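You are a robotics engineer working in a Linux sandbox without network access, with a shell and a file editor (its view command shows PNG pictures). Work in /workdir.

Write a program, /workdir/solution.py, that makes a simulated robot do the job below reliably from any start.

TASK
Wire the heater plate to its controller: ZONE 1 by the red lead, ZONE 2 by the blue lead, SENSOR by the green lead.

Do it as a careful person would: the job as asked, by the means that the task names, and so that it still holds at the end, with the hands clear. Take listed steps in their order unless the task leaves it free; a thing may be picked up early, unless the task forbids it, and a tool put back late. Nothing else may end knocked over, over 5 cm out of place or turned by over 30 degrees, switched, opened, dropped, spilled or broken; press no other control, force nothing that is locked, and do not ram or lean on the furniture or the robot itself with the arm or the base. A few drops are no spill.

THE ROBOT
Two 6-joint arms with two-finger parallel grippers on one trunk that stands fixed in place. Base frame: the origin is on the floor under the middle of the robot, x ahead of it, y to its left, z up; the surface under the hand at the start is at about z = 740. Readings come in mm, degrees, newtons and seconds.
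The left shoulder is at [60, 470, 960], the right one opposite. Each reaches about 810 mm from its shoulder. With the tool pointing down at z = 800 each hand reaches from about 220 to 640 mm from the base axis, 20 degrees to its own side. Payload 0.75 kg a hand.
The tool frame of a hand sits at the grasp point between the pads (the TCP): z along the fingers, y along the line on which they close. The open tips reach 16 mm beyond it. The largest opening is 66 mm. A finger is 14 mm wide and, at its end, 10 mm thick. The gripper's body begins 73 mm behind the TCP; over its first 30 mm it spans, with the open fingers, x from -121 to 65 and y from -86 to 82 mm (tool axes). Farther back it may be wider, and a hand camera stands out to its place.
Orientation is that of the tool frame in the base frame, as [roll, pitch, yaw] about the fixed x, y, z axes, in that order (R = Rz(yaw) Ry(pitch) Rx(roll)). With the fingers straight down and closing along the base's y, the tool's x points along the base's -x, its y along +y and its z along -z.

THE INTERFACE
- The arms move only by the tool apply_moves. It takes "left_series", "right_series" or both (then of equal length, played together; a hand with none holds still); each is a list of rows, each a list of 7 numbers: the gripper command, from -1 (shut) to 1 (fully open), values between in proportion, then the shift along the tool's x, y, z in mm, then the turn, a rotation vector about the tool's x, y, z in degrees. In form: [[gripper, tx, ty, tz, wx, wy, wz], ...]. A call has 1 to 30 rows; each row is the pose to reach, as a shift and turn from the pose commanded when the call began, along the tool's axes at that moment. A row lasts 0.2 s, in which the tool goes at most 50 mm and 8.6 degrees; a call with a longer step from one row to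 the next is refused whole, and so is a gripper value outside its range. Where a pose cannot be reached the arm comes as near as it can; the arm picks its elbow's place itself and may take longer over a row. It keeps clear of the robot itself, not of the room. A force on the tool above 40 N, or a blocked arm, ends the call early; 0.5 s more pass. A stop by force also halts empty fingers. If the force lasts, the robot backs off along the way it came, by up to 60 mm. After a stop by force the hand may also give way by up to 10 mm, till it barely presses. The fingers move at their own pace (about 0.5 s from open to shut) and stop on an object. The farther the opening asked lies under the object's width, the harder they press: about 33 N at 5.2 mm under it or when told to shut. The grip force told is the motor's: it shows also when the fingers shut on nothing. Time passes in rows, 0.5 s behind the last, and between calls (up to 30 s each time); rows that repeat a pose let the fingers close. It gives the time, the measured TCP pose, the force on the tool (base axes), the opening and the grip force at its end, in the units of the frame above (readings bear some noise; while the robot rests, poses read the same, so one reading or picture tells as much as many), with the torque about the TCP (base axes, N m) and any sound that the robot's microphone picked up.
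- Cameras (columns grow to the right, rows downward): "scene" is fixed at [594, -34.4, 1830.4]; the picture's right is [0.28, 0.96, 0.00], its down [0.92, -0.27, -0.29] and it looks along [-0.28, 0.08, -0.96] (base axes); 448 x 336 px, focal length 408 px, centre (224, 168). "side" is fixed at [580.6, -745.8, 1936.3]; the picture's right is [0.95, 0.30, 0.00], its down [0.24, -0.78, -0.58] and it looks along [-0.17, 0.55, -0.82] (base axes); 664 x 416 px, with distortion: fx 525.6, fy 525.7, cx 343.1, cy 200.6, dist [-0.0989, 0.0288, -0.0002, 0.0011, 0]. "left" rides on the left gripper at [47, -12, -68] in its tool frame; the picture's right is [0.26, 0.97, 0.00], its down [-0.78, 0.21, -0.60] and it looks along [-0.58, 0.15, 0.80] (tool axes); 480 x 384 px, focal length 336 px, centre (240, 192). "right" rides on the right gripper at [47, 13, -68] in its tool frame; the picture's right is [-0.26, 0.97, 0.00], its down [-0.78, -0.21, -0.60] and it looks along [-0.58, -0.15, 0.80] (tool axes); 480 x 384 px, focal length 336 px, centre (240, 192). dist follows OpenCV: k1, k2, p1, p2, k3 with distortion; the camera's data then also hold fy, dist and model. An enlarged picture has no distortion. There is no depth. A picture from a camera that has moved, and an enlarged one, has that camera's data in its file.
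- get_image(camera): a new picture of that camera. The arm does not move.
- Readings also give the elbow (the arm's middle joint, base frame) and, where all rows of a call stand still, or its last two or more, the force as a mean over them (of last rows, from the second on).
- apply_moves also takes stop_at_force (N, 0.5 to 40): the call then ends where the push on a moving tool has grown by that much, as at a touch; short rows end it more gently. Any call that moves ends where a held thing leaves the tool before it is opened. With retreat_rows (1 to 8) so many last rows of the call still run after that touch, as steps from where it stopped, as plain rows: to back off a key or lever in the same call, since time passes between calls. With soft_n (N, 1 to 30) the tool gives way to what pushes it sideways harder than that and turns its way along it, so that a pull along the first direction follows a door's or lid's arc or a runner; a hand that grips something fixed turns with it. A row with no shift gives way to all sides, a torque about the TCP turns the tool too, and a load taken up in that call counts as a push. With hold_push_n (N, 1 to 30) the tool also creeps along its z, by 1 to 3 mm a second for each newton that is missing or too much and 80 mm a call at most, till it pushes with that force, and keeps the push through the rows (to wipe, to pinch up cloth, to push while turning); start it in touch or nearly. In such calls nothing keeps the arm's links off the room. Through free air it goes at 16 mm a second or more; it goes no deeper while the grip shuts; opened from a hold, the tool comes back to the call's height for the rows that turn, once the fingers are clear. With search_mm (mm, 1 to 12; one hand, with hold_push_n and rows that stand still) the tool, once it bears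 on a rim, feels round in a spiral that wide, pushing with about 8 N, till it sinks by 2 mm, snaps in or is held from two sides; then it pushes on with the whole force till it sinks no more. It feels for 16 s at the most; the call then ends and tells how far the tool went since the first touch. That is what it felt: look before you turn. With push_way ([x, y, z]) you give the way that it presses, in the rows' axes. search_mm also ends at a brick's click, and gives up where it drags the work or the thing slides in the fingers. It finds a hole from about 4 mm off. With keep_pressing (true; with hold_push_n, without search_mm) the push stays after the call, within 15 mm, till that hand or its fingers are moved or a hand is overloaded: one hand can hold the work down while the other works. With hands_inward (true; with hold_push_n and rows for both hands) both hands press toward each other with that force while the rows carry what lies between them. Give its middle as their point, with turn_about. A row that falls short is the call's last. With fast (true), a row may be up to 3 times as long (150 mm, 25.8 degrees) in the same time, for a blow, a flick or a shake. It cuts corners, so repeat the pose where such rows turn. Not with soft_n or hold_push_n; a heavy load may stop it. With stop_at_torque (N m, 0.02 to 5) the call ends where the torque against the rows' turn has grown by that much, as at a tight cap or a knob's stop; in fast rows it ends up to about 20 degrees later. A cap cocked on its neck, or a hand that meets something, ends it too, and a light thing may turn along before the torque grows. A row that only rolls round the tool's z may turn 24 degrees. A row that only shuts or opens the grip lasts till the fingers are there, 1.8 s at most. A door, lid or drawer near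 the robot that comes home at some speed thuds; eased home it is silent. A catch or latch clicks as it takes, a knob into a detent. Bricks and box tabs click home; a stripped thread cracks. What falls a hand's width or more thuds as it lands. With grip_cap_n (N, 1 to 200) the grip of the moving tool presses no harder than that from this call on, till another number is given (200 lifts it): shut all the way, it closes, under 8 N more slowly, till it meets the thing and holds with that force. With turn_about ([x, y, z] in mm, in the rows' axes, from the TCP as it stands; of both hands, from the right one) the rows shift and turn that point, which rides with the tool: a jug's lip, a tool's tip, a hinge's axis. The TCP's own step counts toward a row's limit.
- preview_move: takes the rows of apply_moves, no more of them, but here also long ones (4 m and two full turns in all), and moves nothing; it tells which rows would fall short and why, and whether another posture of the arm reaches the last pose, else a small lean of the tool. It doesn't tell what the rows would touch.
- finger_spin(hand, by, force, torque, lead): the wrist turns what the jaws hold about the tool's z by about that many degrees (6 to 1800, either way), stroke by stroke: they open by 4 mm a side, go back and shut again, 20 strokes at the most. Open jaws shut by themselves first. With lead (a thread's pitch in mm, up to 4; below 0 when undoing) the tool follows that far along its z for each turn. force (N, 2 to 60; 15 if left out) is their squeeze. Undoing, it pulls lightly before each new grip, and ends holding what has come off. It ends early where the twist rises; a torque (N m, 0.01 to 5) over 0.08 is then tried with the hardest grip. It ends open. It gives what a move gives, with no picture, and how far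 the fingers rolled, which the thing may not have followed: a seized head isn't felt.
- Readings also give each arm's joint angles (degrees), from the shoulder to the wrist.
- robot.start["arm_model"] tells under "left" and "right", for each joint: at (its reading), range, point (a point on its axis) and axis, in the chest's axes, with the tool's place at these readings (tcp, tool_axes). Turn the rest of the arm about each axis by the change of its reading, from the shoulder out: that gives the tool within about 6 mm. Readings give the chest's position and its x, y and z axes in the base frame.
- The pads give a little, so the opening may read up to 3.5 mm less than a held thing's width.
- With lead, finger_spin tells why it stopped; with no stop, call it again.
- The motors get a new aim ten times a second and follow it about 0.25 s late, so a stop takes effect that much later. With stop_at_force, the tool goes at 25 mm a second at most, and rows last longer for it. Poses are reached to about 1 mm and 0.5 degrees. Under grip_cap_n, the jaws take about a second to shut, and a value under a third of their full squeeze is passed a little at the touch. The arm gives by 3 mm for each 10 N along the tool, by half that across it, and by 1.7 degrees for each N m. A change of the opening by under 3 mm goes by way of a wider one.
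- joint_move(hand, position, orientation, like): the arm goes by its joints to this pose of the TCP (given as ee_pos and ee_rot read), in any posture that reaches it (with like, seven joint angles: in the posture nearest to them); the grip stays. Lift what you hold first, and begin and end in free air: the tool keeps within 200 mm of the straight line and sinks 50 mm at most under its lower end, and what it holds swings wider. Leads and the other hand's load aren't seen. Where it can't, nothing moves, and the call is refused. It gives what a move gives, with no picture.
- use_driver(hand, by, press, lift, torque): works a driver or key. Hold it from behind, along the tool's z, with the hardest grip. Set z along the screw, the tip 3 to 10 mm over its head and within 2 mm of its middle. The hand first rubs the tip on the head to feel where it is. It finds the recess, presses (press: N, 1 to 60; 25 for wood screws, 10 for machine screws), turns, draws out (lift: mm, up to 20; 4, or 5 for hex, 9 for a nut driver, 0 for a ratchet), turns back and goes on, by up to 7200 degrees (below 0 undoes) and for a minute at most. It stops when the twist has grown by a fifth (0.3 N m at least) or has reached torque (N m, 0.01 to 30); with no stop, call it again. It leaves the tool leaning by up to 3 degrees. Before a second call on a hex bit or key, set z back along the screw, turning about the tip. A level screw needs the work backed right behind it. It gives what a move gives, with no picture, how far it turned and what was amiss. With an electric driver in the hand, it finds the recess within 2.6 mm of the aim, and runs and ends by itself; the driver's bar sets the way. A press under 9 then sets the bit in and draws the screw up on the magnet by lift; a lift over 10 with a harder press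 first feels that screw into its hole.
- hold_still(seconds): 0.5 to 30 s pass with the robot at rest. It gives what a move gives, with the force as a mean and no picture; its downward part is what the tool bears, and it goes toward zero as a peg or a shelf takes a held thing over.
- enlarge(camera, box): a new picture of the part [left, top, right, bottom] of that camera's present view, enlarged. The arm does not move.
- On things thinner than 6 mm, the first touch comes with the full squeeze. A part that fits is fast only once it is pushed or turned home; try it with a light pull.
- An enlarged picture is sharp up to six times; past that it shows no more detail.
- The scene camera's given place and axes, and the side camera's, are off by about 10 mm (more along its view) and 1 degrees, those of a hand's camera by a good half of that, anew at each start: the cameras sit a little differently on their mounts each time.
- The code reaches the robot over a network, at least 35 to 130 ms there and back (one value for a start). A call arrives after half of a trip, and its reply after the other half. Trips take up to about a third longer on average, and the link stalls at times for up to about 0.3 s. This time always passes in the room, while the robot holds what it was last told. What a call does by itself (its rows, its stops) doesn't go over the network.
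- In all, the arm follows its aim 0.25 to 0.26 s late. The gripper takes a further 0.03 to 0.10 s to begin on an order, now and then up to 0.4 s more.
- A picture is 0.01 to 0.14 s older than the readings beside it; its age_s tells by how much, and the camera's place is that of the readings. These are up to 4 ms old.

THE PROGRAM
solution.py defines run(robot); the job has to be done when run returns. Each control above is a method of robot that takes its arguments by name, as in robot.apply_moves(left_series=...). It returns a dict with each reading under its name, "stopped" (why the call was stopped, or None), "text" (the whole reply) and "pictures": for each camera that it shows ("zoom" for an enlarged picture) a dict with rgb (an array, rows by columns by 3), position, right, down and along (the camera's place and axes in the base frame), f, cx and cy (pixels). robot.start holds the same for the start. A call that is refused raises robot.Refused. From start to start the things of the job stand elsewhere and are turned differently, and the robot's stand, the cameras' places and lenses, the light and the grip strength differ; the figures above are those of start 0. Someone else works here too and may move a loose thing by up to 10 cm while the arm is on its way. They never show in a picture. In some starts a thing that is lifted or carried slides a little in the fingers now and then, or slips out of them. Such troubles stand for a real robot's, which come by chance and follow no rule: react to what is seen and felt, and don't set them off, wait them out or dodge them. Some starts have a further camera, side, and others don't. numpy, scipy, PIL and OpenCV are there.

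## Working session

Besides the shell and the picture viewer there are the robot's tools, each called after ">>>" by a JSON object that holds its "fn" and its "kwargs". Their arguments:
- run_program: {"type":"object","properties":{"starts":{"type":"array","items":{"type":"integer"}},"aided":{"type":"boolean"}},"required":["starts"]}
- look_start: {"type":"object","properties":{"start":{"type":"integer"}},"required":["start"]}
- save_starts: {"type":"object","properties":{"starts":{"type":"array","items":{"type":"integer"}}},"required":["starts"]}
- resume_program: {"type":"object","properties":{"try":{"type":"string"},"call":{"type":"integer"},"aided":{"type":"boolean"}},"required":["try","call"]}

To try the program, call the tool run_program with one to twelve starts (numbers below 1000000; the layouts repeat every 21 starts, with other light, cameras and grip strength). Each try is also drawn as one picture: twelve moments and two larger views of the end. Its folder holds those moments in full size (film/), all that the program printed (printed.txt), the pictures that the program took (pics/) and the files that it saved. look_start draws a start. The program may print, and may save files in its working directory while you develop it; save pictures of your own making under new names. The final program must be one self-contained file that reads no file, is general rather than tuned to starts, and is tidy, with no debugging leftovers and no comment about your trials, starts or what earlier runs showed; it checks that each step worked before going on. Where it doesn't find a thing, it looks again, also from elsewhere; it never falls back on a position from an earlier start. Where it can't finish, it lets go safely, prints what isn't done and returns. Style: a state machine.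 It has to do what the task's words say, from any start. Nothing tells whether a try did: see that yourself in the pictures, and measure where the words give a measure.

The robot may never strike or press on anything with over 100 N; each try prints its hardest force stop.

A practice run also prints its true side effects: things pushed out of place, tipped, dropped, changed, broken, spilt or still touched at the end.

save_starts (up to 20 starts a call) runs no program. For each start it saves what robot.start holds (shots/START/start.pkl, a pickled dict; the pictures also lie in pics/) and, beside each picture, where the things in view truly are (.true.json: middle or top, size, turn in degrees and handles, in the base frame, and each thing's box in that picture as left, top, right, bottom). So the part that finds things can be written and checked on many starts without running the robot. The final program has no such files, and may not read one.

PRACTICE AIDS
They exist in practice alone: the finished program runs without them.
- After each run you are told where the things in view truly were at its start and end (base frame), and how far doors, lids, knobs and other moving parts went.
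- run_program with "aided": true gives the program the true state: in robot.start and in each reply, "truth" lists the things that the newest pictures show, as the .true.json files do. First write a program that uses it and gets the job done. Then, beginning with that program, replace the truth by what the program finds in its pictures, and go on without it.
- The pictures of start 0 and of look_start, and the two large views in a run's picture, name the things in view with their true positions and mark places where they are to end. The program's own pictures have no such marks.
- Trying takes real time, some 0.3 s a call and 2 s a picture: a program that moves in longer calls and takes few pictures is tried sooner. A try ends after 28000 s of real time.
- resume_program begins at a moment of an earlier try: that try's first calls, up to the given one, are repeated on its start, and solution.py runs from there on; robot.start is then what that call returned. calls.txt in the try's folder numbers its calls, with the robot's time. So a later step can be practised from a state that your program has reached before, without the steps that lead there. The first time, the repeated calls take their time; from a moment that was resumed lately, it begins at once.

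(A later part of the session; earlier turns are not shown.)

```bash
cd /workdir/dev; cat world.py plan.py
```

```text
# What is known of the table

class Device:
    """A box with three labelled sockets in its front."""

    def __init__(self, name, model, size):
        self.name, self.model = name, model
        depth, width, height = size
        self.box = np.array([(0, -width / 2, TABLE_Z - SOCKET_Z), (depth, width / 2, TABLE_Z + height - SOCKET_Z)])
        self.pose = None
        self.sockets = {}
        self.seated = set()

    def nudge(self, change):
        if self.pose is not None:
            self.pose = self.pose.moved(change[:3], change[3:])

    def socket(self, colour):
        return self.pose @ Pose(p=self.sockets[colour])

    def gap(self, points):
        """The least distance of the points from the box and the plugs in it; negative inside."""
        if self.pose is None:
            return np.inf
        points = self.pose.inv()(points)
        outside = np.maximum(self.box[0] - points, points - self.box[1])
        gaps = [np.linalg.norm(np.maximum(outside, 0), axis=1) + np.minimum(outside.max(1), 0)]
        for colour in self.seated:
            offset = points - self.sockets[colour]
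            offset[:, 0] -= offset[:, 0].clip(-50, 0)
            gaps.append(np.linalg.norm(offset, axis=1) - PLUG_RADIUS)
        return np.min(gaps)


class Belief:
    """A Kalman filter over the devices' poses, the joints' offsets and what error is left in the hands' poses."""

    def __init__(self, arms, devices):
        priors = dict.fromkeys(arms + devices, (5, 5, 5, 1, 1, 1))
        priors.update((arm.chain, (1.3, 0.9, 1.1, 3, 2, 2.4)) for arm in arms)
        self.rows = {member: slice(6 * k, 6 * k + 6) for k, member in enumerate(priors)}
        self.covariance = variances(*np.concatenate(list(priors.values())))

    def place(self, device, seen):
        """Starts afresh with a device that stands on the table about where it was seen."""
        device.pose = level((*seen.p[:2], SOCKET_Z), seen.yaw)
        rows = self.rows[device]
        self.covariance[rows] = self.covariance[:, rows] = 0
        self.covariance[rows, rows] = variances(25, 25, 0.5, 0.2, 0.2, 10)

    def observe(self, arm, device, view, seen=None):
        """Corrects hand and device by a picture of the face; False if the face isn't where expected."""
        shift, rotvec = map(np.linalg.norm, np.split(arm.last_look.way_to(arm.read), 2))
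        drift = [min(0.6 + 0.025 * shift + 0.06 * rotvec, 5)] * 3 + [min(0.15 + 0.002 * shift + 0.01 * rotvec, 1)] * 3
        self.covariance[self.rows[arm], self.rows[arm]] += variances(*drift)
        arm.last_look = arm.read

        effect = np.zeros((6, len(self.covariance)))
        effect[:, self.rows[device]] = np.eye(6)
        effect[:, self.rows[arm]] = -np.eye(6)
        effect[:, self.rows[arm]][:3, 3:] = np.radians(np.cross(np.eye(3), device.pose.p - arm.tool.p))
        effect[:, self.rows[arm.chain]] = effect[:, self.rows[arm]] @ arm.chain.forward(arm.joints)[1]
        before = effect @ self.covariance @ effect.T
        if seen is None:
            pose, after, agreeing, in_view = track_face(view, device.model, device.pose, before)
        else:
            pose, after, agreeing, in_view = fit_face(view, device.model, seen, device.pose, before, (3, 2, 2), 2.5)
        if agreeing < max(16, 0.55 * in_view):
            return False

        gain = self.covariance @ effect.T @ np.linalg.inv(before)
        change = gain @ device.pose.way_to(pose)
        self.covariance -= gain @ (before - after) @ gain.T
        for member, rows in self.rows.items():
            member.nudge(change[rows])
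        view.pose = arm.tool @ arm.mount
        return True


LEADS = {"red": "ZONE 1", "blue": "ZONE 2", "green": "SENSOR"}
LEAD_LENGTH = 530.0
BOW_MARGIN = 55.0
EDGE_X = 215.0
OPEN_X, OPEN_Y = (290, 470), (-390, 480)


def lead_line(a, b):
    """How a lead runs between plugs with these poses, seen from above."""
    t = np.linspace(0, 1, 30)[:, None]
    weights = np.hstack([(1 - t) ** 3, 3 * (1 - t) ** 2 * t, 3 * (1 - t) * t ** 2, t ** 3])
    for bulge in range(60, 400, 20):
        guides = [BOOT_END, BOOT_END - (bulge, 0, 0)]
        line = weights @ np.r_[a(guides), b(guides[::-1])][:, :2]
        if np.linalg.norm(np.diff(line, axis=0), axis=1).sum() > LEAD_LENGTH:
            break
    return line


def half_wired_cost(socket, plug):
    """Grows as the lead between a socket and its loose plug is taut, or bows out toward the table's edge."""
    span = distance(socket, plug)
    return 0.15 * span + max(span - LEAD_LENGTH + 50, 0) + max(EDGE_X + 40 - lead_line(socket, plug)[:, 0].min(), 0)


def nearness(places, others, scale):
    return sum(np.exp(-(cdist(places, other).min() / scale) ** 2) for other in others)


class Leads:
    """Where the loose plugs were last seen, and from that how the leads lie."""

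    def __init__(self, devices):
        self.devices = devices
        self.loose = {colour: [] for colour in LEADS}

    def seated(self, colour):
        return [device.socket(colour) for device in self.devices if colour in device.seated]

    def all_known(self):
        return all(len(self.loose[colour] + self.seated(colour)) == 2 for colour in LEADS)

    def remember(self, colour, plug):
        self.forget(colour, plug)
        farthest_first = sorted(self.loose[colour], key=lambda other: -distance(other, plug))
        self.loose[colour] = ([plug] + farthest_first)[:2 - len(self.seated(colour))]

    def forget(self, colour, plug):
        self.loose[colour] = [other for other in self.loose[colour] if distance(other, plug) > 130]

    def bow_gap(self, colour, plug):
        """How far a plug lies outside the bow that this lead makes once it is wired."""
        a, b = (device.socket(colour) for device in self.devices)
        outline = np.r_[[a.p[:2]], lead_line(a, b), [b.p[:2]]].astype(np.float32)
        return -cv2.pointPolygonTest(outline, plug(MIDDLE)[:2].tolist(), True)

    def under_bow(self, colour):
        """The plugs of later leads that this one would cover, with their colours."""
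        later = list(LEADS)[list(LEADS).index(colour) + 1:]
        return [(other, plug) for other in later for plug in self.loose[other]
                if self.bow_gap(colour, plug) < BOW_MARGIN]

    def laying_cost(self, colour, plug):
        """A function that rates new poses for this plug: best near by, in the open, its lead on no other plug."""
        earlier = list(LEADS)[:list(LEADS).index(colour)]
        ends = {other: self.loose[other] + self.seated(other) for other in LEADS}
        far_ends = [end for end in ends.pop(colour) if distance(end, plug) > 130][-1:]
        lines = [lead_line(*pair) for pair in ends.values() if len(pair) == 2]
        plugs = [[end(MIDDLE)[:2]] for other in ends for end in self.loose[other]]

        def cost(spot):
            place = [spot(MIDDLE)[:2]]
            total = distance(spot, plug) / 100 + angle_between(spot, plug) / 30
            total += 14 * nearness(place, plugs, 60) + 5 * nearness(place, lines, 35)
            total += sum(20 * np.exp(-device.gap([spot.p]) / 40) for device in self.devices)
            for gap in (max(self.bow_gap(other, spot), -20) for other in earlier):
                total += 30 * np.exp(-gap / 35) + 6 * (gap < BOW_MARGIN + 10)
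            for end in far_ends:
                span, old_span = (np.linalg.norm(pose(BOOT_END) - end(BOOT_END)) for pose in (spot, plug))
                total += 12 * nearness(lead_line(spot, end), plugs, 45)
                if self.seated(colour):
                    total += max(span - LEAD_LENGTH + 80, 0) / 3
                else:
                    total += max(span - old_span - 10, 0) / 12 + max(old_span - span, 0) / 50
            return total

        return cost

    def spots(self, colour, plug):
        """The places to lay this plug, with their costs, best first."""
        cost = self.laying_cost(colour, plug)
        xs, ys = (range(low, high + 1, 30) for low, high in (OPEN_X, OPEN_Y))
        spots = [level((x, y, LYING_Z), yaw) for x, y, yaw in itertools.product(xs, ys, (-55, -28, 0, 28, 55))]
        return sorted(((cost(spot), spot) for spot in spots if 50 < distance(spot, plug) < 330), key=lambda s: s[0])

    def hidden_end(self, colour, pieces):
        """Where a plug that isn't seen should be: past that piece of its lead that is farthest from the other end."""
        other = (self.seated(colour) + self.loose[colour] + pieces)[0]
        last = max(pieces, key=lambda piece: distance(piece @ Pose(p=(30, 0, 0)), other))
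        return last @ Pose(p=(np.clip(LEAD_LENGTH + 60 - distance(last, other), 70, 250), 0, 0))

    def hauls(self, colour, plug, piece):
        """Shifts of a piece of the lead, with their costs: low for those that draw its plug into the open."""
        cost, length = self.laying_cost(colour, plug), distance(piece, plug)
        stiffness = np.exp(-(length / 170) ** 2)
        at_risk = [end for end in self.loose[colour] if distance(end, plug) > 130 and end.p[0] < EDGE_X + 150]
        for size, heading in itertools.product((70, 130, 220, 340), range(0, 360, 20)):
            shift = size * turn([0, 0, heading])[:, 0]
            spot = piece.moved(shift)
            drawn = max(distance(spot, plug) - length, 0) * unit(spot.p - plug.p)
            end = plug.moved(stiffness * shift + (1 - stiffness) * drawn)
            outside = np.linalg.norm(end.p[:2] - np.clip(end.p[:2], *np.transpose([OPEN_X, OPEN_Y])))
            taut = sum(max(distance(spot, socket) + length - LEAD_LENGTH, 0) for socket in self.seated(colour))
            shoved = sum(max(distance(piece, other) - distance(spot, other) - 30, 0) for other in at_risk)
            faults = outside + taut + shoved + max(EDGE_X + 100 - spot.p[0], 0) + max(60 - distance(end, plug), 0)
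            yield cost(end) + length / 30 + faults / 3, shift


# Planning

def block(low, high):
    """Points that fill a box."""
    spans = [np.linspace(a, b, int(np.ceil((b - a) / 24)) + 1) for a, b in zip(low, high)]
    return np.array(list(itertools.product(*spans)))


# The hand behind its fingers, in the tool frame: rail, housing, its stalk, camera and wrist.
HAND_BODY = np.concatenate([
    block((-22, -86, -100), (22, 86, -73)), block((-119, -22, -130), (-72, 22, -87)),
    block((-72, -10, -128), (-30, 10, -108)), block((40, -26, -90), (65, 26, -68)),
    block((-32, -32, -200), (32, 32, -100))])
FINGER_BODY = np.concatenate([FINGER_TIP, np.add(FINGER_TIP, FINGER_WAIST) / 2, FINGER_WAIST, FINGER_ROOT])

PICK_OPENING = 34.0
HOVER_OPENING = 52.0
TIP_SETBACK = 11.5
TIP_RISE = 2.5
HOVER = Pose(p=(25, 0, -100))
CARRY_Z = TABLE_Z + 100
PICK_ROOMS = (22, 10, 0)
SPOT_ROOM = 26
SKEWS_AND_ROLLS = ((0, 0), (-16, 0), (16, 0), (0, -12), (0, 12))
PINCH_SKEWS = (0, -20, 20, -40, 40, -55, 55)
TILTS = (4, 10, 16, 22, 28, 34, 40, 45)


def clearance(devices, tool, opening, room=0):
    """The hand's least distance from the table, and from that room round the devices. The fingers may come nearer."""
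    body = tool(HAND_BODY)
    fingers = tool(np.concatenate([on_finger(FINGER_BODY, side, opening) for side in (-1, 1)]))
    return min(body[:, 2].min() - TABLE_Z, *(min(d.gap(body), d.gap(fingers) + 12) - room for d in devices))


def stand_clearance(tool):
    """The hand's distance from the robot's trunk and from the beam that bears its arms."""
    x, _, z = tool(HAND_BODY).T
    return np.minimum(x - 125, np.maximum(x - 182, z - 865)).min()


def rolled(degrees):
    return Pose(turn([degrees, 0, 0]))


class Grasp:
    """A way to take a plug by its barrel: the hand tilted along it, perhaps askew, rolled or facing its tail."""

    def __init__(self, tilt, skew=0, roll=0, backward=False):
        self.tilt, self.angles = tilt, np.array([tilt, skew, roll, 180 * backward])
        R = turn([0, 0, 180 * backward]) @ leaning(tilt)
        tips = np.array(FINGER_TIP) @ R.T
        rise = max(TIP_RISE, 1 + PICK_OPENING / 2 * abs(np.sin(np.radians(roll))))
        self.hold = Pose(R, (-TIP_SETBACK - tips[:, 0].max(), 0, rise - PLUG_RADIUS - tips[:, 2].min()))
        pivot = Pose(p=(-TIP_SETBACK - 5, 0, 0))
        self.swing = pivot @ Pose(turn([0, 0, skew])) @ pivot.inv() @ rolled(roll)
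        self.awkwardness = ((tilt - 25) / 14) ** 2 + (skew / 10) ** 2 + (roll / 6) ** 2 + 14 * backward

    def at(self, plug):
        return plug @ self.swing @ self.hold

    def settled(self, plug):
        """How a plug between the open fingers will sit once they have shut on it."""
        held = plug @ self.swing
        return Pose(held.R, held.p * [1, 0, 1])

    def unlike(self, other):
        return np.abs(self.angles - other.angles).sum() > 6


def pose_cost(arm, devices, tool, opening, longest, room=0):
    """Grows as a pose stretches the arm, straightens its wrist or brings the hand close to something."""
    stretch = arm.chain.stretch(tool)
    if stretch > longest:
        return np.inf
    gap, (bend, roll) = clearance(devices, tool, opening, room), arm.chain.wrist_angles(tool)
    margins = np.array([longest - stretch, stretch - 185, gap - 6, bend - 9, 110 - roll, stand_clearance(tool)])
    if margins.min() < 0:
        return np.inf
    return np.sum((np.maximum([120, 40, 18, 14, 50, 25] - margins, 0) / [42, 25, 6, 7, 28, 12]) ** 2)


def pick_cost(arm, devices, grasp, plug, room):
    """The cost of a grasp whose hand stays that far from the devices on its way down."""
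    tool, cost = grasp.at(plug), grasp.awkwardness
    for share, opening in ((0, PICK_OPENING), (0.45, PICK_OPENING), (1, HOVER_OPENING)):
        if np.isfinite(cost):
            cost += pose_cost(arm, devices, tool @ Pose(p=share * HOVER.p), opening, 596, room) / 3
    return cost


def best_roll(arm, devices, hold, socket):
    """The cost of plugging in with this hold, and the roll about the socket's axis that serves best."""
    return min(((roll / 22) ** 2 + strain + pose_cost(arm, devices, socket @ rolled(roll) @ hold, 28, longest), roll)
               for roll in range(-42, 43, 7) for longest, strain in ((576, 0), (594, 15)))


def plug_in_options(arms, devices, socket):
    """The arms and tilts that serve the socket nearly best, with their costs."""
    options = [(best_roll(arm, devices, Grasp(tilt).hold, socket)[0], arm, tilt) for arm in arms for tilt in TILTS[2:]]
    return [option for option in options if option[0] < min(cost for cost, _, _ in options) + 10]


def cheapest(choices, possible=lambda *choice: True):
    """Of tuples that begin with a cost, the rest of the cheapest possible one."""
    for cost, *choice in sorted(choices, key=lambda c: c[0]):
        if np.isfinite(cost) and possible(*choice):
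            return choice
    return None


def pick_choices(arms_and_grasps, devices, plug, failed, room):
    """Those of them that can take the plug and aren't like one that failed, with their costs."""
    choices = [(pick_cost(arm, devices, grasp, plug, room), arm, grasp) for arm, grasp in arms_and_grasps
               if all(arm is not other_arm or grasp.unlike(other) for other_arm, other in failed)]
    return sorted((choice for choice in choices if np.isfinite(choice[0])), key=lambda choice: choice[0])


def plan_direct(options, devices, plug, failed, room):
    """The arm and grasp that take the plug straight to its socket, or None."""
    choices = []
    for onward, arm, tilt in options:
        grasps = [(arm, Grasp(tilt, *how)) for how in SKEWS_AND_ROLLS]
        choices += [(onward + cost, arm, grasp) for cost, _, grasp in pick_choices(grasps, devices, plug, failed, room)]
    return cheapest(choices, lambda arm, grasp: arm.reaches(grasp.at(plug)))


def plan_relay(arms, options, devices, plug, failed, room, spots):
    """An arm, a grasp and one of the spots, from which the plug can then go straight to its socket."""
    grasps = [Grasp(tilt, *how, backward) for tilt in TILTS for how in SKEWS_AND_ROLLS for backward in (False, True)]
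    picks = pick_choices(itertools.product(arms, grasps), devices, plug, failed, room)
    picks = list(itertools.islice((pick for pick in picks if pick[1].reaches(pick[2].at(plug))), 10))
    ways_on = [(cost, arm, Grasp(tilt)) for cost, arm, tilt in options]
    choices = []
    for spot_cost, spot in spots() if picks and options else []:
        onward = min(cost + pick_cost(arm, devices, grasp, spot, SPOT_ROOM) for cost, arm, grasp in ways_on)
        if np.isfinite(onward):
            choices += [(spot_cost + (cost + onward + lay_cost(arm, devices, spot @ grasp.hold)) / 2, arm, grasp, spot)
                        for cost, arm, grasp in picks]
        if len(choices) > 500:
            break
    return cheapest(choices, lambda arm, grasp, spot: arm.reaches(spot @ grasp.hold))


def plan_haul(arms, devices, pieces, shifts):
    """An arm, a grasp, one of the pieces of lead, and where the hand is to bring that."""
    grasps, choices = [Grasp(*how) for how in itertools.product(TILTS[::2], PINCH_SKEWS)], []
    for piece in pieces:
        picks = pick_choices(itertools.product(arms, grasps), devices, piece, [], PICK_ROOMS[1])[:2]
        for (pick, arm, grasp), (cost, shift) in itertools.product(picks, shifts(piece) if picks else []):
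            goal = Grasp(min(grasp.tilt, 16), grasp.angles[1]).at(piece.moved(shift))
            choices.append((cost + (pick + lay_cost(arm, devices, goal)) / 3, arm, grasp, piece, goal))
    return cheapest(choices, lambda arm, grasp, piece, goal: arm.reaches(grasp.at(piece)) and arm.reaches(goal))


def lay_cost(arm, devices, tool):
    return pose_cost(arm, devices, tool, PICK_OPENING, 590, SPOT_ROOM)


def spot_for(arm, devices, hold, spots):
    """That one of the spots on which this hand lays its plug best."""
    return min(spots, key=lambda s: s[0] + min(lay_cost(arm, devices, s[1] @ hold), 1000))[1]


def route(arm, devices, goal):
    """Poses that lead to the goal over the leads and round the devices."""
    start, halfway = arm.tool, arm.halfway(goal)
    wanted = min(25, *(clearance(devices, pose, arm.opening) - 2 for pose in (start, goal)))
    low, high = np.maximum(sorted((start.p[2], goal.p[2])), CARRY_Z)
    routes = []
    for height, back in ((high, 0), (high, 50), (high, 100), (low, 0), (low, 80), (high + 60, 0), (high + 60, 80),
                         (high, 150), (high + 130, 0), (high + 130, 100)):
        middle = halfway.moved((-back, 0, 0))
        poses = [Pose(pose.R, (*pose.p[:2], height)) for pose in (start, middle, goal)] + [goal]
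        passed = [pose for a, b in zip([start] + poses, poses) for pose in steps(a, b, 20, 10)]
        gap = min(min(clearance(devices, pose, arm.opening) - wanted, 598 - arm.chain.stretch(pose),
                      stand_clearance(pose) + 10, arm.chain.wrist_angles(pose)[0] - 7) for pose in passed)
        if gap >= 0:
            return poses
        routes.append((-gap, poses))
    return cheapest(routes)[0]


def viewpoint(arm, devices, place, heading, lean, ahead, away):
    """A pose, about so turned and tilted, from which the hand's camera sees the place.

    The place lies about that far away, and by the angle ahead off the direction of the fingers.
    """
    sight = turn(ahead * np.array([-0.26 * arm.side, -0.97, 0])) @ UP
    choices = []
    for swing, tilt, farther in itertools.product(range(-60, 61, 15), (-10, 0, 10), (-40, 0, 40, 80)):
        R = turn([0, 0, heading + swing]) @ leaning(lean + tilt)
        tool = Pose(R, place - R @ (arm.mount.p + max(away + farther, 230) * sight))
        cost = (swing / 20) ** 2 + (tilt / 12) ** 2 + abs(farther) / 50
        choices.append((cost + 0.3 * pose_cost(arm, devices, tool, FULL_OPENING, 590, 14), tool))
    choice = cheapest(choices, arm.reaches)
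    return choice and choice[0]
```

```bash
cd /workdir/dev; cat plug.py arm.py; cat dbg.py; cat force2.py; cat ed.py
```

```text
# Seeing plugs and leads

# A plug's frame lies in the front of its barrel, with x toward the pin. Outlines are (x, radius).
PLUG_RADIUS = 9.5
PIN_LENGTH = 12.0
LYING_Z = TABLE_Z + PLUG_RADIUS
BARREL = ((0, 8.8), (-0.8, 9.5), (-28, 9.5), (-32, 7.0))
BOOT = ((-32, 4.9), (-44, 3.9))
PIN = ((0, 5.0), (PIN_LENGTH, 5.0))
MIDDLE = np.array([-16.0, 0, 0])
BOOT_END = np.array([BOOT[1][0], 0, 0])
TINTS = {"red": (1, -1.35, 0), "blue": (0, -0.9, 1), "green": (-0.6, 1, -0.45)}


def rings(outline, count=48):
    angle = np.linspace(0, 2 * np.pi, count, endpoint=False)
    return np.concatenate([np.c_[np.full(count, x), r * np.cos(angle), r * np.sin(angle)] for x, r in outline])


def tint(view, colour):
    """How much of a lead's colour each pixel has."""
    return np.maximum(view.rgb @ np.array(TINTS[colour], np.float32), 0)


def colour_mask(view, colour):
    return tint(view, colour) > 0.24 * view.rgb.max(2) + 4


def lead_mask(view, but=None):
    """Where leads and their plugs are in the picture, but for those of one colour."""
    return grown(np.any([colour_mask(view, colour) for colour in TINTS if colour != but], 0), 2)


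def silhouette(view, pose, outline, count):
    """Model points spread evenly round a turned body's outline, and their image normals."""
    points = rings(outline)
    pixels = view.project(pose(points))
    order = cv2.convexHull(pixels.astype(np.float32), returnPoints=False)[:, 0]
    order = np.r_[order, order[0]]
    points, pixels = points[order], pixels[order]
    way = np.r_[0, np.cumsum(np.linalg.norm(np.diff(pixels, axis=0), axis=1))]
    at = (np.arange(count) + 0.5) / count * way[-1]
    piece = np.searchsorted(way, at) - 1
    share = ((at - way[piece]) / (way[piece + 1] - way[piece]))[:, None]
    along = unit(pixels[piece + 1] - pixels[piece])
    normals = np.c_[along[:, 1], -along[:, 0]]
    normals *= np.sign(((pixels[piece] - pixels.mean(0)) * normals).sum(1))[:, None]
    return points[piece] + (points[piece + 1] - points[piece]) * share, normals


def boot_seam(view, pose, count):
    """The arc where the dark boot meets the barrel, as seen from behind, with normals toward the boot."""
    eye = pose.inv()(view.pose.p)
    angle = np.arctan2(eye[2], eye[1]) + np.radians(np.linspace(-85, 85, count))
    radial = np.c_[0 * angle, np.cos(angle), np.sin(angle)]
    points = np.array([BOOT[0][0], 0, 0]) + BOOT[0][1] * radial
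    tangents = np.cross([1, 0, 0], radial)
    return points, image_normals(view, pose(points), tangents @ pose.R.T, -radial @ pose.R.T)[1]


def fit_plug(view, colour, guess, covariance, reaches):
    """A plug's pose from its barrel's outline, with the share of that outline that agrees."""
    image, mask = tint(view, colour), colour_mask(view, colour).astype(np.float32)
    others, counts = lead_mask(view, colour), []

    def edges(pose, points, normals, reach, hidden):
        pixels = view.project(pose(points))
        offsets, strength = edge_offsets(image, pixels, normals, reach, -1)
        found = pixels + offsets[:, None] * normals
        good = view.sees(found, hidden | others) & (strength > 4)
        good &= (sample(mask, found - 2.5 * normals) > 0.5) & (sample(mask, found + 3.5 * normals) < 0.5)
        counts.append(len(points) - 0.6 * (view.sees(pixels) & ~view.sees(pixels, others)).sum())
        return view, points[good], normals[good], found[good]

    def match(pose, reach):
        counts.clear()
        behind = pose.inv()(view.pose.p)[0] - BOOT[0][0]
        covered = np.zeros(image.shape, np.uint8)
        fill_hull(covered, view.project(pose(rings(BOOT if behind < 16 else PIN, 16))))
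        yield edges(pose, *silhouette(view, pose, BARREL, 100), reach, view.hidden | grown(covered, 2))
        if behind < -0.5 * view.depth(pose.p) and view.depth(pose.p) < 0.6 * view.f:
            yield edges(pose, *boot_seam(view, pose, 24), reach, view.hidden)

    pose, _, agreeing = fit_pose(guess, match, guess, covariance, reaches)
    return pose, agreeing / sum(counts)


def track_plug(view, colour, guesses, covariance):
    """The pose of a plug that is within some millimetres of one of the guesses, or None."""
    reaches = np.maximum(np.array([6, 4, 2, 1, 0]) * view.f / view.depth(guesses[0].p), 2)
    fits = [fit_plug(view, colour, guess, covariance, reaches) for guess in guesses]
    pose, quality = max(fits, key=lambda fit: fit[1])
    return pose if quality > 0.3 else None


def find_plugs(view, colour, way=(0, 0, 0)):
    """The poses of the plugs of one colour that lie in full view; in doubt, they point along way."""
    mask = colour_mask(view, colour)
    mask |= lead_mask(view, colour) & ~grown(~grown(mask, 9), 9)
    gap = cv2.distanceTransform(np.pad(mask, 1).astype(np.uint8), cv2.DIST_L2, 5)[1:-1, 1:-1]
    grid = np.stack(np.meshgrid(np.arange(mask.shape[1]), np.arange(mask.shape[0])), -1)
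    ground = view.on_level(grid, LYING_Z)
    scale = view.f / view.depth(ground)
    thick = np.where((gap > 2.5) & (scale > 0.4), gap / scale, 0)
    colourful = mask.astype(np.float32)
    found = []
    for _ in range(5):
        row, col = np.unravel_index(thick.argmax(), thick.shape)
        if thick[row, col] < 5.0:
            break
        middle, size = ground[row, col], scale[row, col]
        thick[np.linalg.norm(grid - [col, row], axis=-1) < 24 * size] = 0
        if view.hidden[row, col]:
            continue
        guess = best_plug_guess(view, colourful, middle, way)
        pose = track_plug(view, colour, [guess], variances(60, 60, 0.05 * view.depth(middle), 4, 4, 30))
        if pose and view.sees(view.project(pose([(8, 0, 0), (-40, 0, 0)]))).all():
            found.append(pose)
    return found


def best_plug_guess(view, colourful, middle, way):
    """The level pose near a coloured blob that best explains barrel, boot and lead."""
    barrel = np.array([(x, y, 0) for x in (-3, -9, -16, -23, -28) for y in (-6, 0, 6)], float)
    beside = np.array([(x, y, 0) for x in (-5, -14, -24) for y in (-15, 15)] + [(8, 0, 0), (16, 0, 0)], float)
    boot = np.array([(x, 0, 0) for x in (-38, -40.5, -43)], float)
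    lead = np.array([(x, 0, -0.5) for x in (-50, -54)], float)
    poses = [level(middle, yaw) @ Pose(p=(16 + shift, 0, 0))
             for yaw in range(0, 360, 8) for shift in (-8, -4, 0, 4, 8)]

    def at(points):
        return view.project(np.array([pose(points) for pose in poses]))

    around = np.median(sample(view.grey, at(beside)))
    dark = np.clip(2 - 3 * view.rgb.max(2) / (around + 1), 0, 1) * ~view.hidden
    score = (2 * sample(colourful, at(barrel)).mean(1) - sample(colourful, at(beside)).mean(1)
             + sample(dark, at(boot)).mean(1) + 0.4 * sample(colourful, at(lead)).mean(1))
    return poses[np.argmax(score + [0.3 * pose.R[:, 0] @ way for pose in poses])]


def crossing_lead(view, plug, colour):
    """The colour of a lead that is where the fingers would take the plug, and its side of the plug; or None."""
    zone = np.zeros(view.grey.shape, np.uint8)
    fill_hull(zone, view.project(plug(np.r_[rings(BARREL, 12), list(itertools.product((-22, -6), (-17, 17), [-6]))])))
    in_view = (zone > 0) & ~view.hidden
    found = {other: np.argwhere(colour_mask(view, other) & in_view) for other in TINTS if other != colour}
    other = max(found, key=lambda other: len(found[other]))
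    if len(found[other]) < 0.05 * zone.sum():
        return None
    place = view.on_level(found[other].mean(0)[::-1], plug.p[2] + 15)
    return other, np.sign(plug.inv()(place)[1])


def find_lead_pieces(view, colour):
    """Level poses along a lead, either way round, wherever it runs straight and clear of plugs and other leads."""
    own, others = (view.on_level(np.argwhere(mask & ~view.hidden)[:, ::-1], TABLE_Z)[:, :2]
                   for mask in (colour_mask(view, colour), lead_mask(view, colour)))
    own, pieces = np.unique(own.round(), axis=0), []
    for seed in 20 * np.unique((own[np.abs(own).max(1) < 800] / 20).round(), axis=0):
        near = own[np.linalg.norm(own - seed, axis=1) < 30]
        if len(near) < 20 or np.any(np.linalg.norm(others - near.mean(0), axis=1) < 28):
            continue
        (across, along), ((_, dx), (_, dy)) = np.linalg.eigh(np.cov(near.T))
        if across < 3.3 ** 2 and along > 13 ** 2:
            pieces += [level((*near.mean(0), LYING_Z), np.degrees(np.arctan2(dy, dx)) + half) for half in (0, 180)]
    return pieces


def neighbour_offset(view, plug, colour):
    """How far to the plug's left another lead's plug lies, if it is close beside it; else 0."""
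    thickness = cv2.distanceTransform(lead_mask(view, colour).astype(np.uint8), cv2.DIST_L2, 5)
    spine = np.argwhere(thickness > 8 * view.f / view.depth(plug.p))[:, ::-1]
    x, y, _ = plug.inv()(view.on_level(spine, plug.p[2])).T
    offsets = y[(x > -30) & (x < -2) & (np.abs(y) < 34)]
    return np.median(offsets) if len(offsets) else 0.0


# Degrees by which each joint trails its command before its friction lets it follow, and more for each m of reach.
PLAY = np.array([0.18, 0.56, 0.2, 0.16, 0.27, 0.16])
PLAY_BY_REACH = np.array([0, 1.28, 0.55, 0, 0, 0])
# Degrees from which each joint comes up to a goal that it is to go on from.
RUN_UP = np.array([0.2, 0.7, 0.55, 0.25, 0.3, 0.25])
# Degrees by which each joint gives for each N m.
GIVE = np.array([0.33, 0.22, 0.14, 0.8, 0.33, 0.5])
FULL_OPENING = 66.0
POINTING_DOWN = np.diag([-1.0, 1.0, -1.0])


class Stopped(Exception):
    """A move ended before its goal."""


def leaning(tilt):
    """Fingers down, their tips swung forward by tilt."""
    return turn([0, -tilt, 0]) @ POINTING_DOWN


def picture_pose(picture):
    axes = np.array([picture["right"], picture["down"], picture["along"]]).T
    return Pose(Rotation.from_matrix(axes).as_matrix(), picture["position"])


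class Link:
    """The robot, its latest readings and what it has heard."""

    def __init__(self, robot):
        self.robot, self.reading, self.heard = robot, robot.start, ""

    def play(self, hand, rows, **options):
        self.reading = self.robot.apply_moves(**{hand + "_series": rows}, **options)
        self.heard += str(self.reading.get("heard") or "")
        return self.reading["stopped"]


class Arm:
    """One arm with its camera. Poses are the tool's true ones, as far as they are known."""

    def __init__(self, link, name):
        start = link.reading
        self.link, self.name = link, name
        self.side = 1 if name == "left" else -1
        self.chain = Chain(start["arm_model"][name], Pose(np.array(start["chest axes"]).T, start["chest position"]))
        self.error = Pose()
        self.commanded = self.last_look = self.read
        self.lead = np.zeros(6)
        self.grip = 1.0
        self.open_pictures = [start["pictures"][name]]
        self.mount = self.read.inv() @ picture_pose(self.open_pictures[0])

    @property
    def joints(self):
        return np.array(self.link.reading[self.name + "_joint angles"])[self.chain.used]

    @property
    def read(self):
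        return self.chain.as_read(self.joints)

    @property
    def tool(self):
        pose = self.chain.forward(self.joints)[0]
        return Pose(pose.R @ self.error.R, pose.p + self.error.p)

    @property
    def opening(self):
        return self.link.reading[self.name + "_grip_width"]

    def nudge(self, change):
        self.error = self.error.moved(change[:3], self.tool.R.T @ change[3:])

    def inverse(self, tool, near):
        return self.chain.inverse(Pose(tool.R @ self.error.R.T, tool.p - self.error.p), near)

    def reaches(self, tool):
        joints, miss = self.inverse(tool, self.chain.rest)
        return miss < 1 and np.abs(joints[:, None] - self.chain.limits).min() > 4

    def halfway(self, goal):
        """The pose halfway to the goal, turned the way round that doesn't wind the wrist up."""
        middle, joints = between(self.tool, goal, 0.5), self.inverse(goal, self.chain.rest)[0]
        if abs(joints[-1] - self.joints[-1]) < 120:
            return middle
        return Pose(self.chain.forward((self.joints + joints) / 2)[0].R, middle.p)

    def send(self, rows, **options):
        stopped = self.link.play(self.name, rows, **options)
        if stopped:
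            self.commanded, self.lead = self.read, np.zeros(6)
            raise Stopped(stopped)

    def command(self, aims):
        """Commands these sets of joint angles, one after the other."""
        poses = [self.commanded]
        for aim in aims:
            poses += steps(poses[-1], self.chain.as_read(aim), 45, 8)
        for first in range(1, len(poses), 30):
            part = poses[first:first + 30]
            rows = [self.commanded.inv() @ pose for pose in part]
            rows = [[float(x) for x in (self.grip, *row.p, *turn_of(row.R))] for row in rows]
            self.send(rows)
            self.commanded = part[-1]

    def move(self, *goals, pace=30.0, way=None):
        """Goes through the goals in straight lines, leading each joint by its play.

        With way, the last goal is reached so that the arm is ready to go on in that direction.
        """
        joints, last, aims = self.joints, self.tool, []
        self.commanded = self.chain.as_read(joints + self.lead)
        for goal in goals:
            for pose in steps(last, goal, pace, 6):
                ahead = self.inverse(pose, joints)[0]
                play = PLAY + PLAY_BY_REACH * np.linalg.norm((pose.p - self.chain.shoulder)[:2]) / 1000
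                self.lead = play * np.sign(np.where(np.abs(ahead - joints) > 0.03, ahead - joints, self.lead))
                joints = ahead
                aims.append(joints + self.lead)
            last = goal
        if way is not None:
            self.lead = play * np.sign(np.linalg.solve(self.chain.forward(joints)[1], np.r_[way, 0, 0, 0]))
            behind = -self.lead - np.sign(self.lead) * RUN_UP
            aims[-1:] = [joints + behind + (self.lead - behind) * share for share in (0, 0, 0, 0.45, 0.75, 0.9, 1)]
        self.command(aims)

    def press(self, goal, force):
        """Goes on to a near goal, and bears on what it meets there with that force."""
        joints = self.inverse(goal, self.joints)[0]
        torques = np.degrees(self.chain.forward(joints)[1][:3].T @ force) / 1000
        self.command([joints + self.lead + GIVE * torques])

    def relax(self):
        self.lead = np.zeros(6)
        self.command([self.joints])

    def set_opening(self, width):
        grip = float(np.clip(2 * width / FULL_OPENING - 1, -1, 1))
        if grip != self.grip:
            self.grip = grip
            self.send([[grip, 0, 0, 0, 0, 0, 0]])

    def pinch(self):
        """Sinks till the fingertips bear lightly on the table, and shuts them there."""
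        rows = [[grip, 0, 0, 0, 0, 0, 0] for grip in [self.grip] * 14 + [-1.0] * 4]
        with contextlib.suppress(Stopped):
            self.send(rows, hold_push_n=3, push_way=(-self.tool.R[2]).tolist())
        self.set_opening(0)

    def calibrate(self):
        mount, quality = calibrate_mount(self.open_pictures, self.mount, self.opening)
        if quality > 0.5:
            self.mount = mount

    def picture(self):
        return self.link.robot.get_image(camera=self.name)["pictures"][self.name]

    def view_of(self, picture):
        view = View(picture, self.tool @ self.mount)
        view.hidden = finger_mask(view, self.tool, self.opening)
        return view

    def look(self):
        return self.view_of(self.picture())


# ---- debugging (not part of the final program)
import pickle, functools, traceback, time
np.set_printoptions(precision=1, suppress=True, linewidth=250)
LOG = []; OUT = open('log.txt', 'w'); CUR = {}
def say(*a): print(*a, file=OUT); OUT.flush()
def hook(owner, name):
    def deco(f):
        old = owner[name] if isinstance(owner, dict) else getattr(owner, name)
        new = functools.wraps(old)(lambda *a, **k: f(old, *a, **k))
        if isinstance(owner, dict): owner[name] = new
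        else: setattr(owner, name, new)
    return deco
def P(p): return None if p is None else (p.R.copy(), p.p.copy())
def truth(name, near):
    c = sorted([t for t in CUR.get('truth') or [] if t['name'] == name], key=lambda t: np.linalg.norm(np.array(t['centre']) - near))
    return 'T%s y%d t%d' % (np.array(c[0]['centre']), c[0]['yaw'] + 90, c[0]['tilt'] - 90) if c else ''
def desc(p): return '%s y%.1f t%.1f' % (p((-16, 0, 0)), p.yaw, np.degrees(np.arcsin(p.R[2, 0])))
for n in [n for n in vars(Wiring) if n in 'calibrate read_faces locate survey choose search plan hover descend grip set_down carry align push release verify recover inspect finish measure_joints find_lead pinch draw start_over'.split()]:
    @hook(Wiring, n)
    def _(old, w, n=n):
        CUR['w'] = w; CUR['state'] = n; j = w.job
        say('%s %.0fs call %d' % (n.upper(), w.link.reading['time_s'], CUR.get('calls', 0)), *((j.colour, j.device.name, 'ASIDE' * j.aside) if j and n in ('plan', 'search', 'recover') else ()),
            *((j.arm.name, j.grasp.angles, j.spot and (j.spot.p[:2], round(j.spot.yaw))) if n == 'hover' else ()), *(((j.crossing, round(j.neighbour, 1)),) if n == 'descend' and (j.crossing or j.neighbour) else ()), *((j.roll, 'D%.0f' % j.arm.chain.stretch(j.arm.tool), j.arm.joints) if n == 'align' else ()))
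        if n in ('pinch', 'draw'): h = w.haul; say('  haul', h.colour, h.arm.name, h.grasp.angles, desc(h.piece), h.goal.p - h.piece.p, 'opening', h.arm.opening, 'tool', h.arm.tool.p)
        CUR.setdefault('states', collections.Counter())[n] += 1
        if CUR.get('pic', 0) > 300 and n != 'finish': say('CAP'); print('CAP'); return w.finish
        try: return old(w)
        except Exception as e: say('  !!', type(e).__name__, str(e)[:200]); raise
@hook(Link, 'play')
def _(old, link, hand, rows, **k):
    CUR['calls'] = CUR.get('calls', 0) + 1
    r = old(link, hand, rows, **k); R = link.reading; CUR['truth'] = R.get('truth')
    if len(rows) == 1 and CUR['state'] == 'grip' and not any(rows[0][1:]): say('  width', R[hand + '_grip_width'])
    if k: say('  pinched', R[hand + '_grip_width'], R[hand + '_wrist_force'], R[hand + '_ee_pos'], R['text'][:400].replace(chr(10), ' | '))
    if R.get('heard') or r: say('  heard', R.get('heard'), (r or '')[:90])
    return r
@hook(Arm, 'command')
def _(old, arm, aims, **k):
    q0 = arm.joints
    try: return old(arm, aims, **k)
    finally:
        R = arm.link.reading; w = CUR['w']
        LOG.append(('move', arm.name, dict(state=CUR['state'], q0=q0, aims=np.array(aims), q=arm.joints, F=R[arm.name + '_wrist_force'], t=R['time_s'], stopped=R['stopped'], ee=R[arm.name + '_ee_pos'])))
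        if CUR['state'] == 'push': say('   off', w.job.offset(), 'F', np.array(R[arm.name + '_wrist_force']) @ w.job.socket.R, arm.opening, truth(w.job.colour + ' plug', w.job.socket.p))
@hook(Arm, 'picture')
def _(old, arm):
    CUR['calls'] = CUR.get('calls', 0) + 1
    reply = arm.link.robot.get_image(camera=arm.name); p = reply['pictures'][arm.name]; CUR['truth'] = reply.get('truth'); w = CUR['w']; j = w.job
    CUR['pic'] = CUR.get('pic', -1) + 1
    LOG.append(('pic', arm.name, dict(n=CUR['pic'], state=CUR['state'], picture=p, truth=CUR['truth'], tool=P(arm.tool), read=P(arm.read), mount=P(arm.mount), opening=arm.opening, q=arm.joints,
        faces=[P(d.pose) for d in w.devices], colour=j and j.colour, plug=j and P(j.plug), held=j and P(j.held), device=j and w.devices.index(j.device))))
    return p
@hook(Wiring, 'see_plug')
def _(old, w, *a):
    r = old(w, *a); j = w.job
    say('  #%d plug' % CUR['pic'], r, desc(j.plug), 'miss', j.plug.R.T @ (j.arm.tool.p - j.grasp.at(j.plug).p), truth(j.colour + ' plug', j.plug.p)); return r
@hook(globals(), 'fit_plug')
def _(old, *a, **k):
    r = old(*a, **k); CUR['q'] = max(r[1], CUR['q']); return r
@hook(Wiring, 'see_held')
def _(old, w, *a):
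    r = old(w, *a); j = w.job; d = j.grasp.hold @ j.held
    say('  #%d held' % CUR['pic'], r, j.arm.opening, d.p, turn_of(d.R), 'q%.2f' % CUR['q'], truth(j.colour + ' plug', j.arm.tool.p)); return r
@hook(globals(), 'track_plug')
def _(old, *a):
    CUR['q'] = 0; r = old(*a); CUR['tp'] = r; return r
@hook(Wiring, 'see_socket')
def _(old, w, view, device, colour):
    r = old(w, view, device, colour); say('  #%d socket' % CUR['pic'], colour, colour in device.seated, CUR['tp'] and device.socket(colour).inv()(CUR['tp'].p), 'q%.2f' % CUR['q'], truth(colour + ' plug', device.socket(colour).p)); return r
@hook(globals(), 'fit_face')
def _(old, *a, **k):
    r = old(*a, **k); CUR['face'] = r[2:]; return r
@hook(Belief, 'observe')
def _(old, b, arm, device, *a):
    r = old(b, arm, device, *a); j = CUR['w'].job
    say('  #%d face' % CUR['pic'], r, '%d/%d' % CUR['face'], device.pose.p, '%.1f' % device.pose.yaw, 'err', arm.error.p, turn_of(arm.error.R), arm.chain.offsets, *(('off', j.offset()) if CUR['state'] == 'align' else ())); return r
@hook(globals(), 'calibrate_mount')
def _(old, *a):
    r = old(*a); say('  mount', r[0].p, turn_of(r[0].R @ a[1].R.T), round(r[1], 2)); return r
@hook(Wiring, 'note_plugs')
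def _(old, w, *a):
    r = old(w, *a); say('  #%d loose' % CUR['pic'], {c[0]: [(int(p.p[0]), int(p.p[1]), int(p.yaw)) for p in v] for c, v in r.items() if v}); return r
@hook(globals(), 'run')
def _(old, robot):
    try: old(robot)
    except Exception: say(traceback.format_exc()); raise
    finally:
        pickle.dump(LOG, open('log.pkl', 'wb')); s = CUR['states']
        print('pics', CUR['pic'], {k: s[k] for k in ('search', 'hover', 'grip', 'set_down', 'push', 'recover', 'find_lead', 'draw', 'inspect') if s[k]})

@hook(Wiring, 'grip')
def _(old, w):
    nxt = old(w); j = w.job
    if j and j.gripped and not j.aside and j.colour != 'red' and len(w.leads.seated(j.colour)) == 1 and j.colour not in CUR.setdefault('forced', set()):
        CUR['forced'].add(j.colour); say('FORCED over the edge', j.colour)
        arm = j.arm; s = w.leads.seated(j.colour)[0]
        y = float(np.clip(arm.tool.p[1], s.p[1] - 280, s.p[1] + 280)); y = np.sign(y) * max(abs(y), 170)
        spot = level((165, y, LYING_Z + 15), np.sign(y) * 85)
        w.travel(arm, spot @ Grasp(10).hold, pace=20); arm.set_opening(40)
        arm.move(arm.tool.moved(90 * UP)); arm.move(arm.tool.moved((80, 0, 40)))
        return w.recover
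    return nxt
def sub(f,a,b):
    f='/workdir/dev/'+f; s=open(f).read(); assert s.count(a)==1,(f,a,s.count(a)); open(f,'w').write(s.replace(a,b))
def between(f,a,b,new):
    f='/workdir/dev/'+f; s=open(f).read(); i=s.index(a); j=s.index(b,i) if b else len(s); open(f,'w').write(s[:i]+new+s[j:])
```

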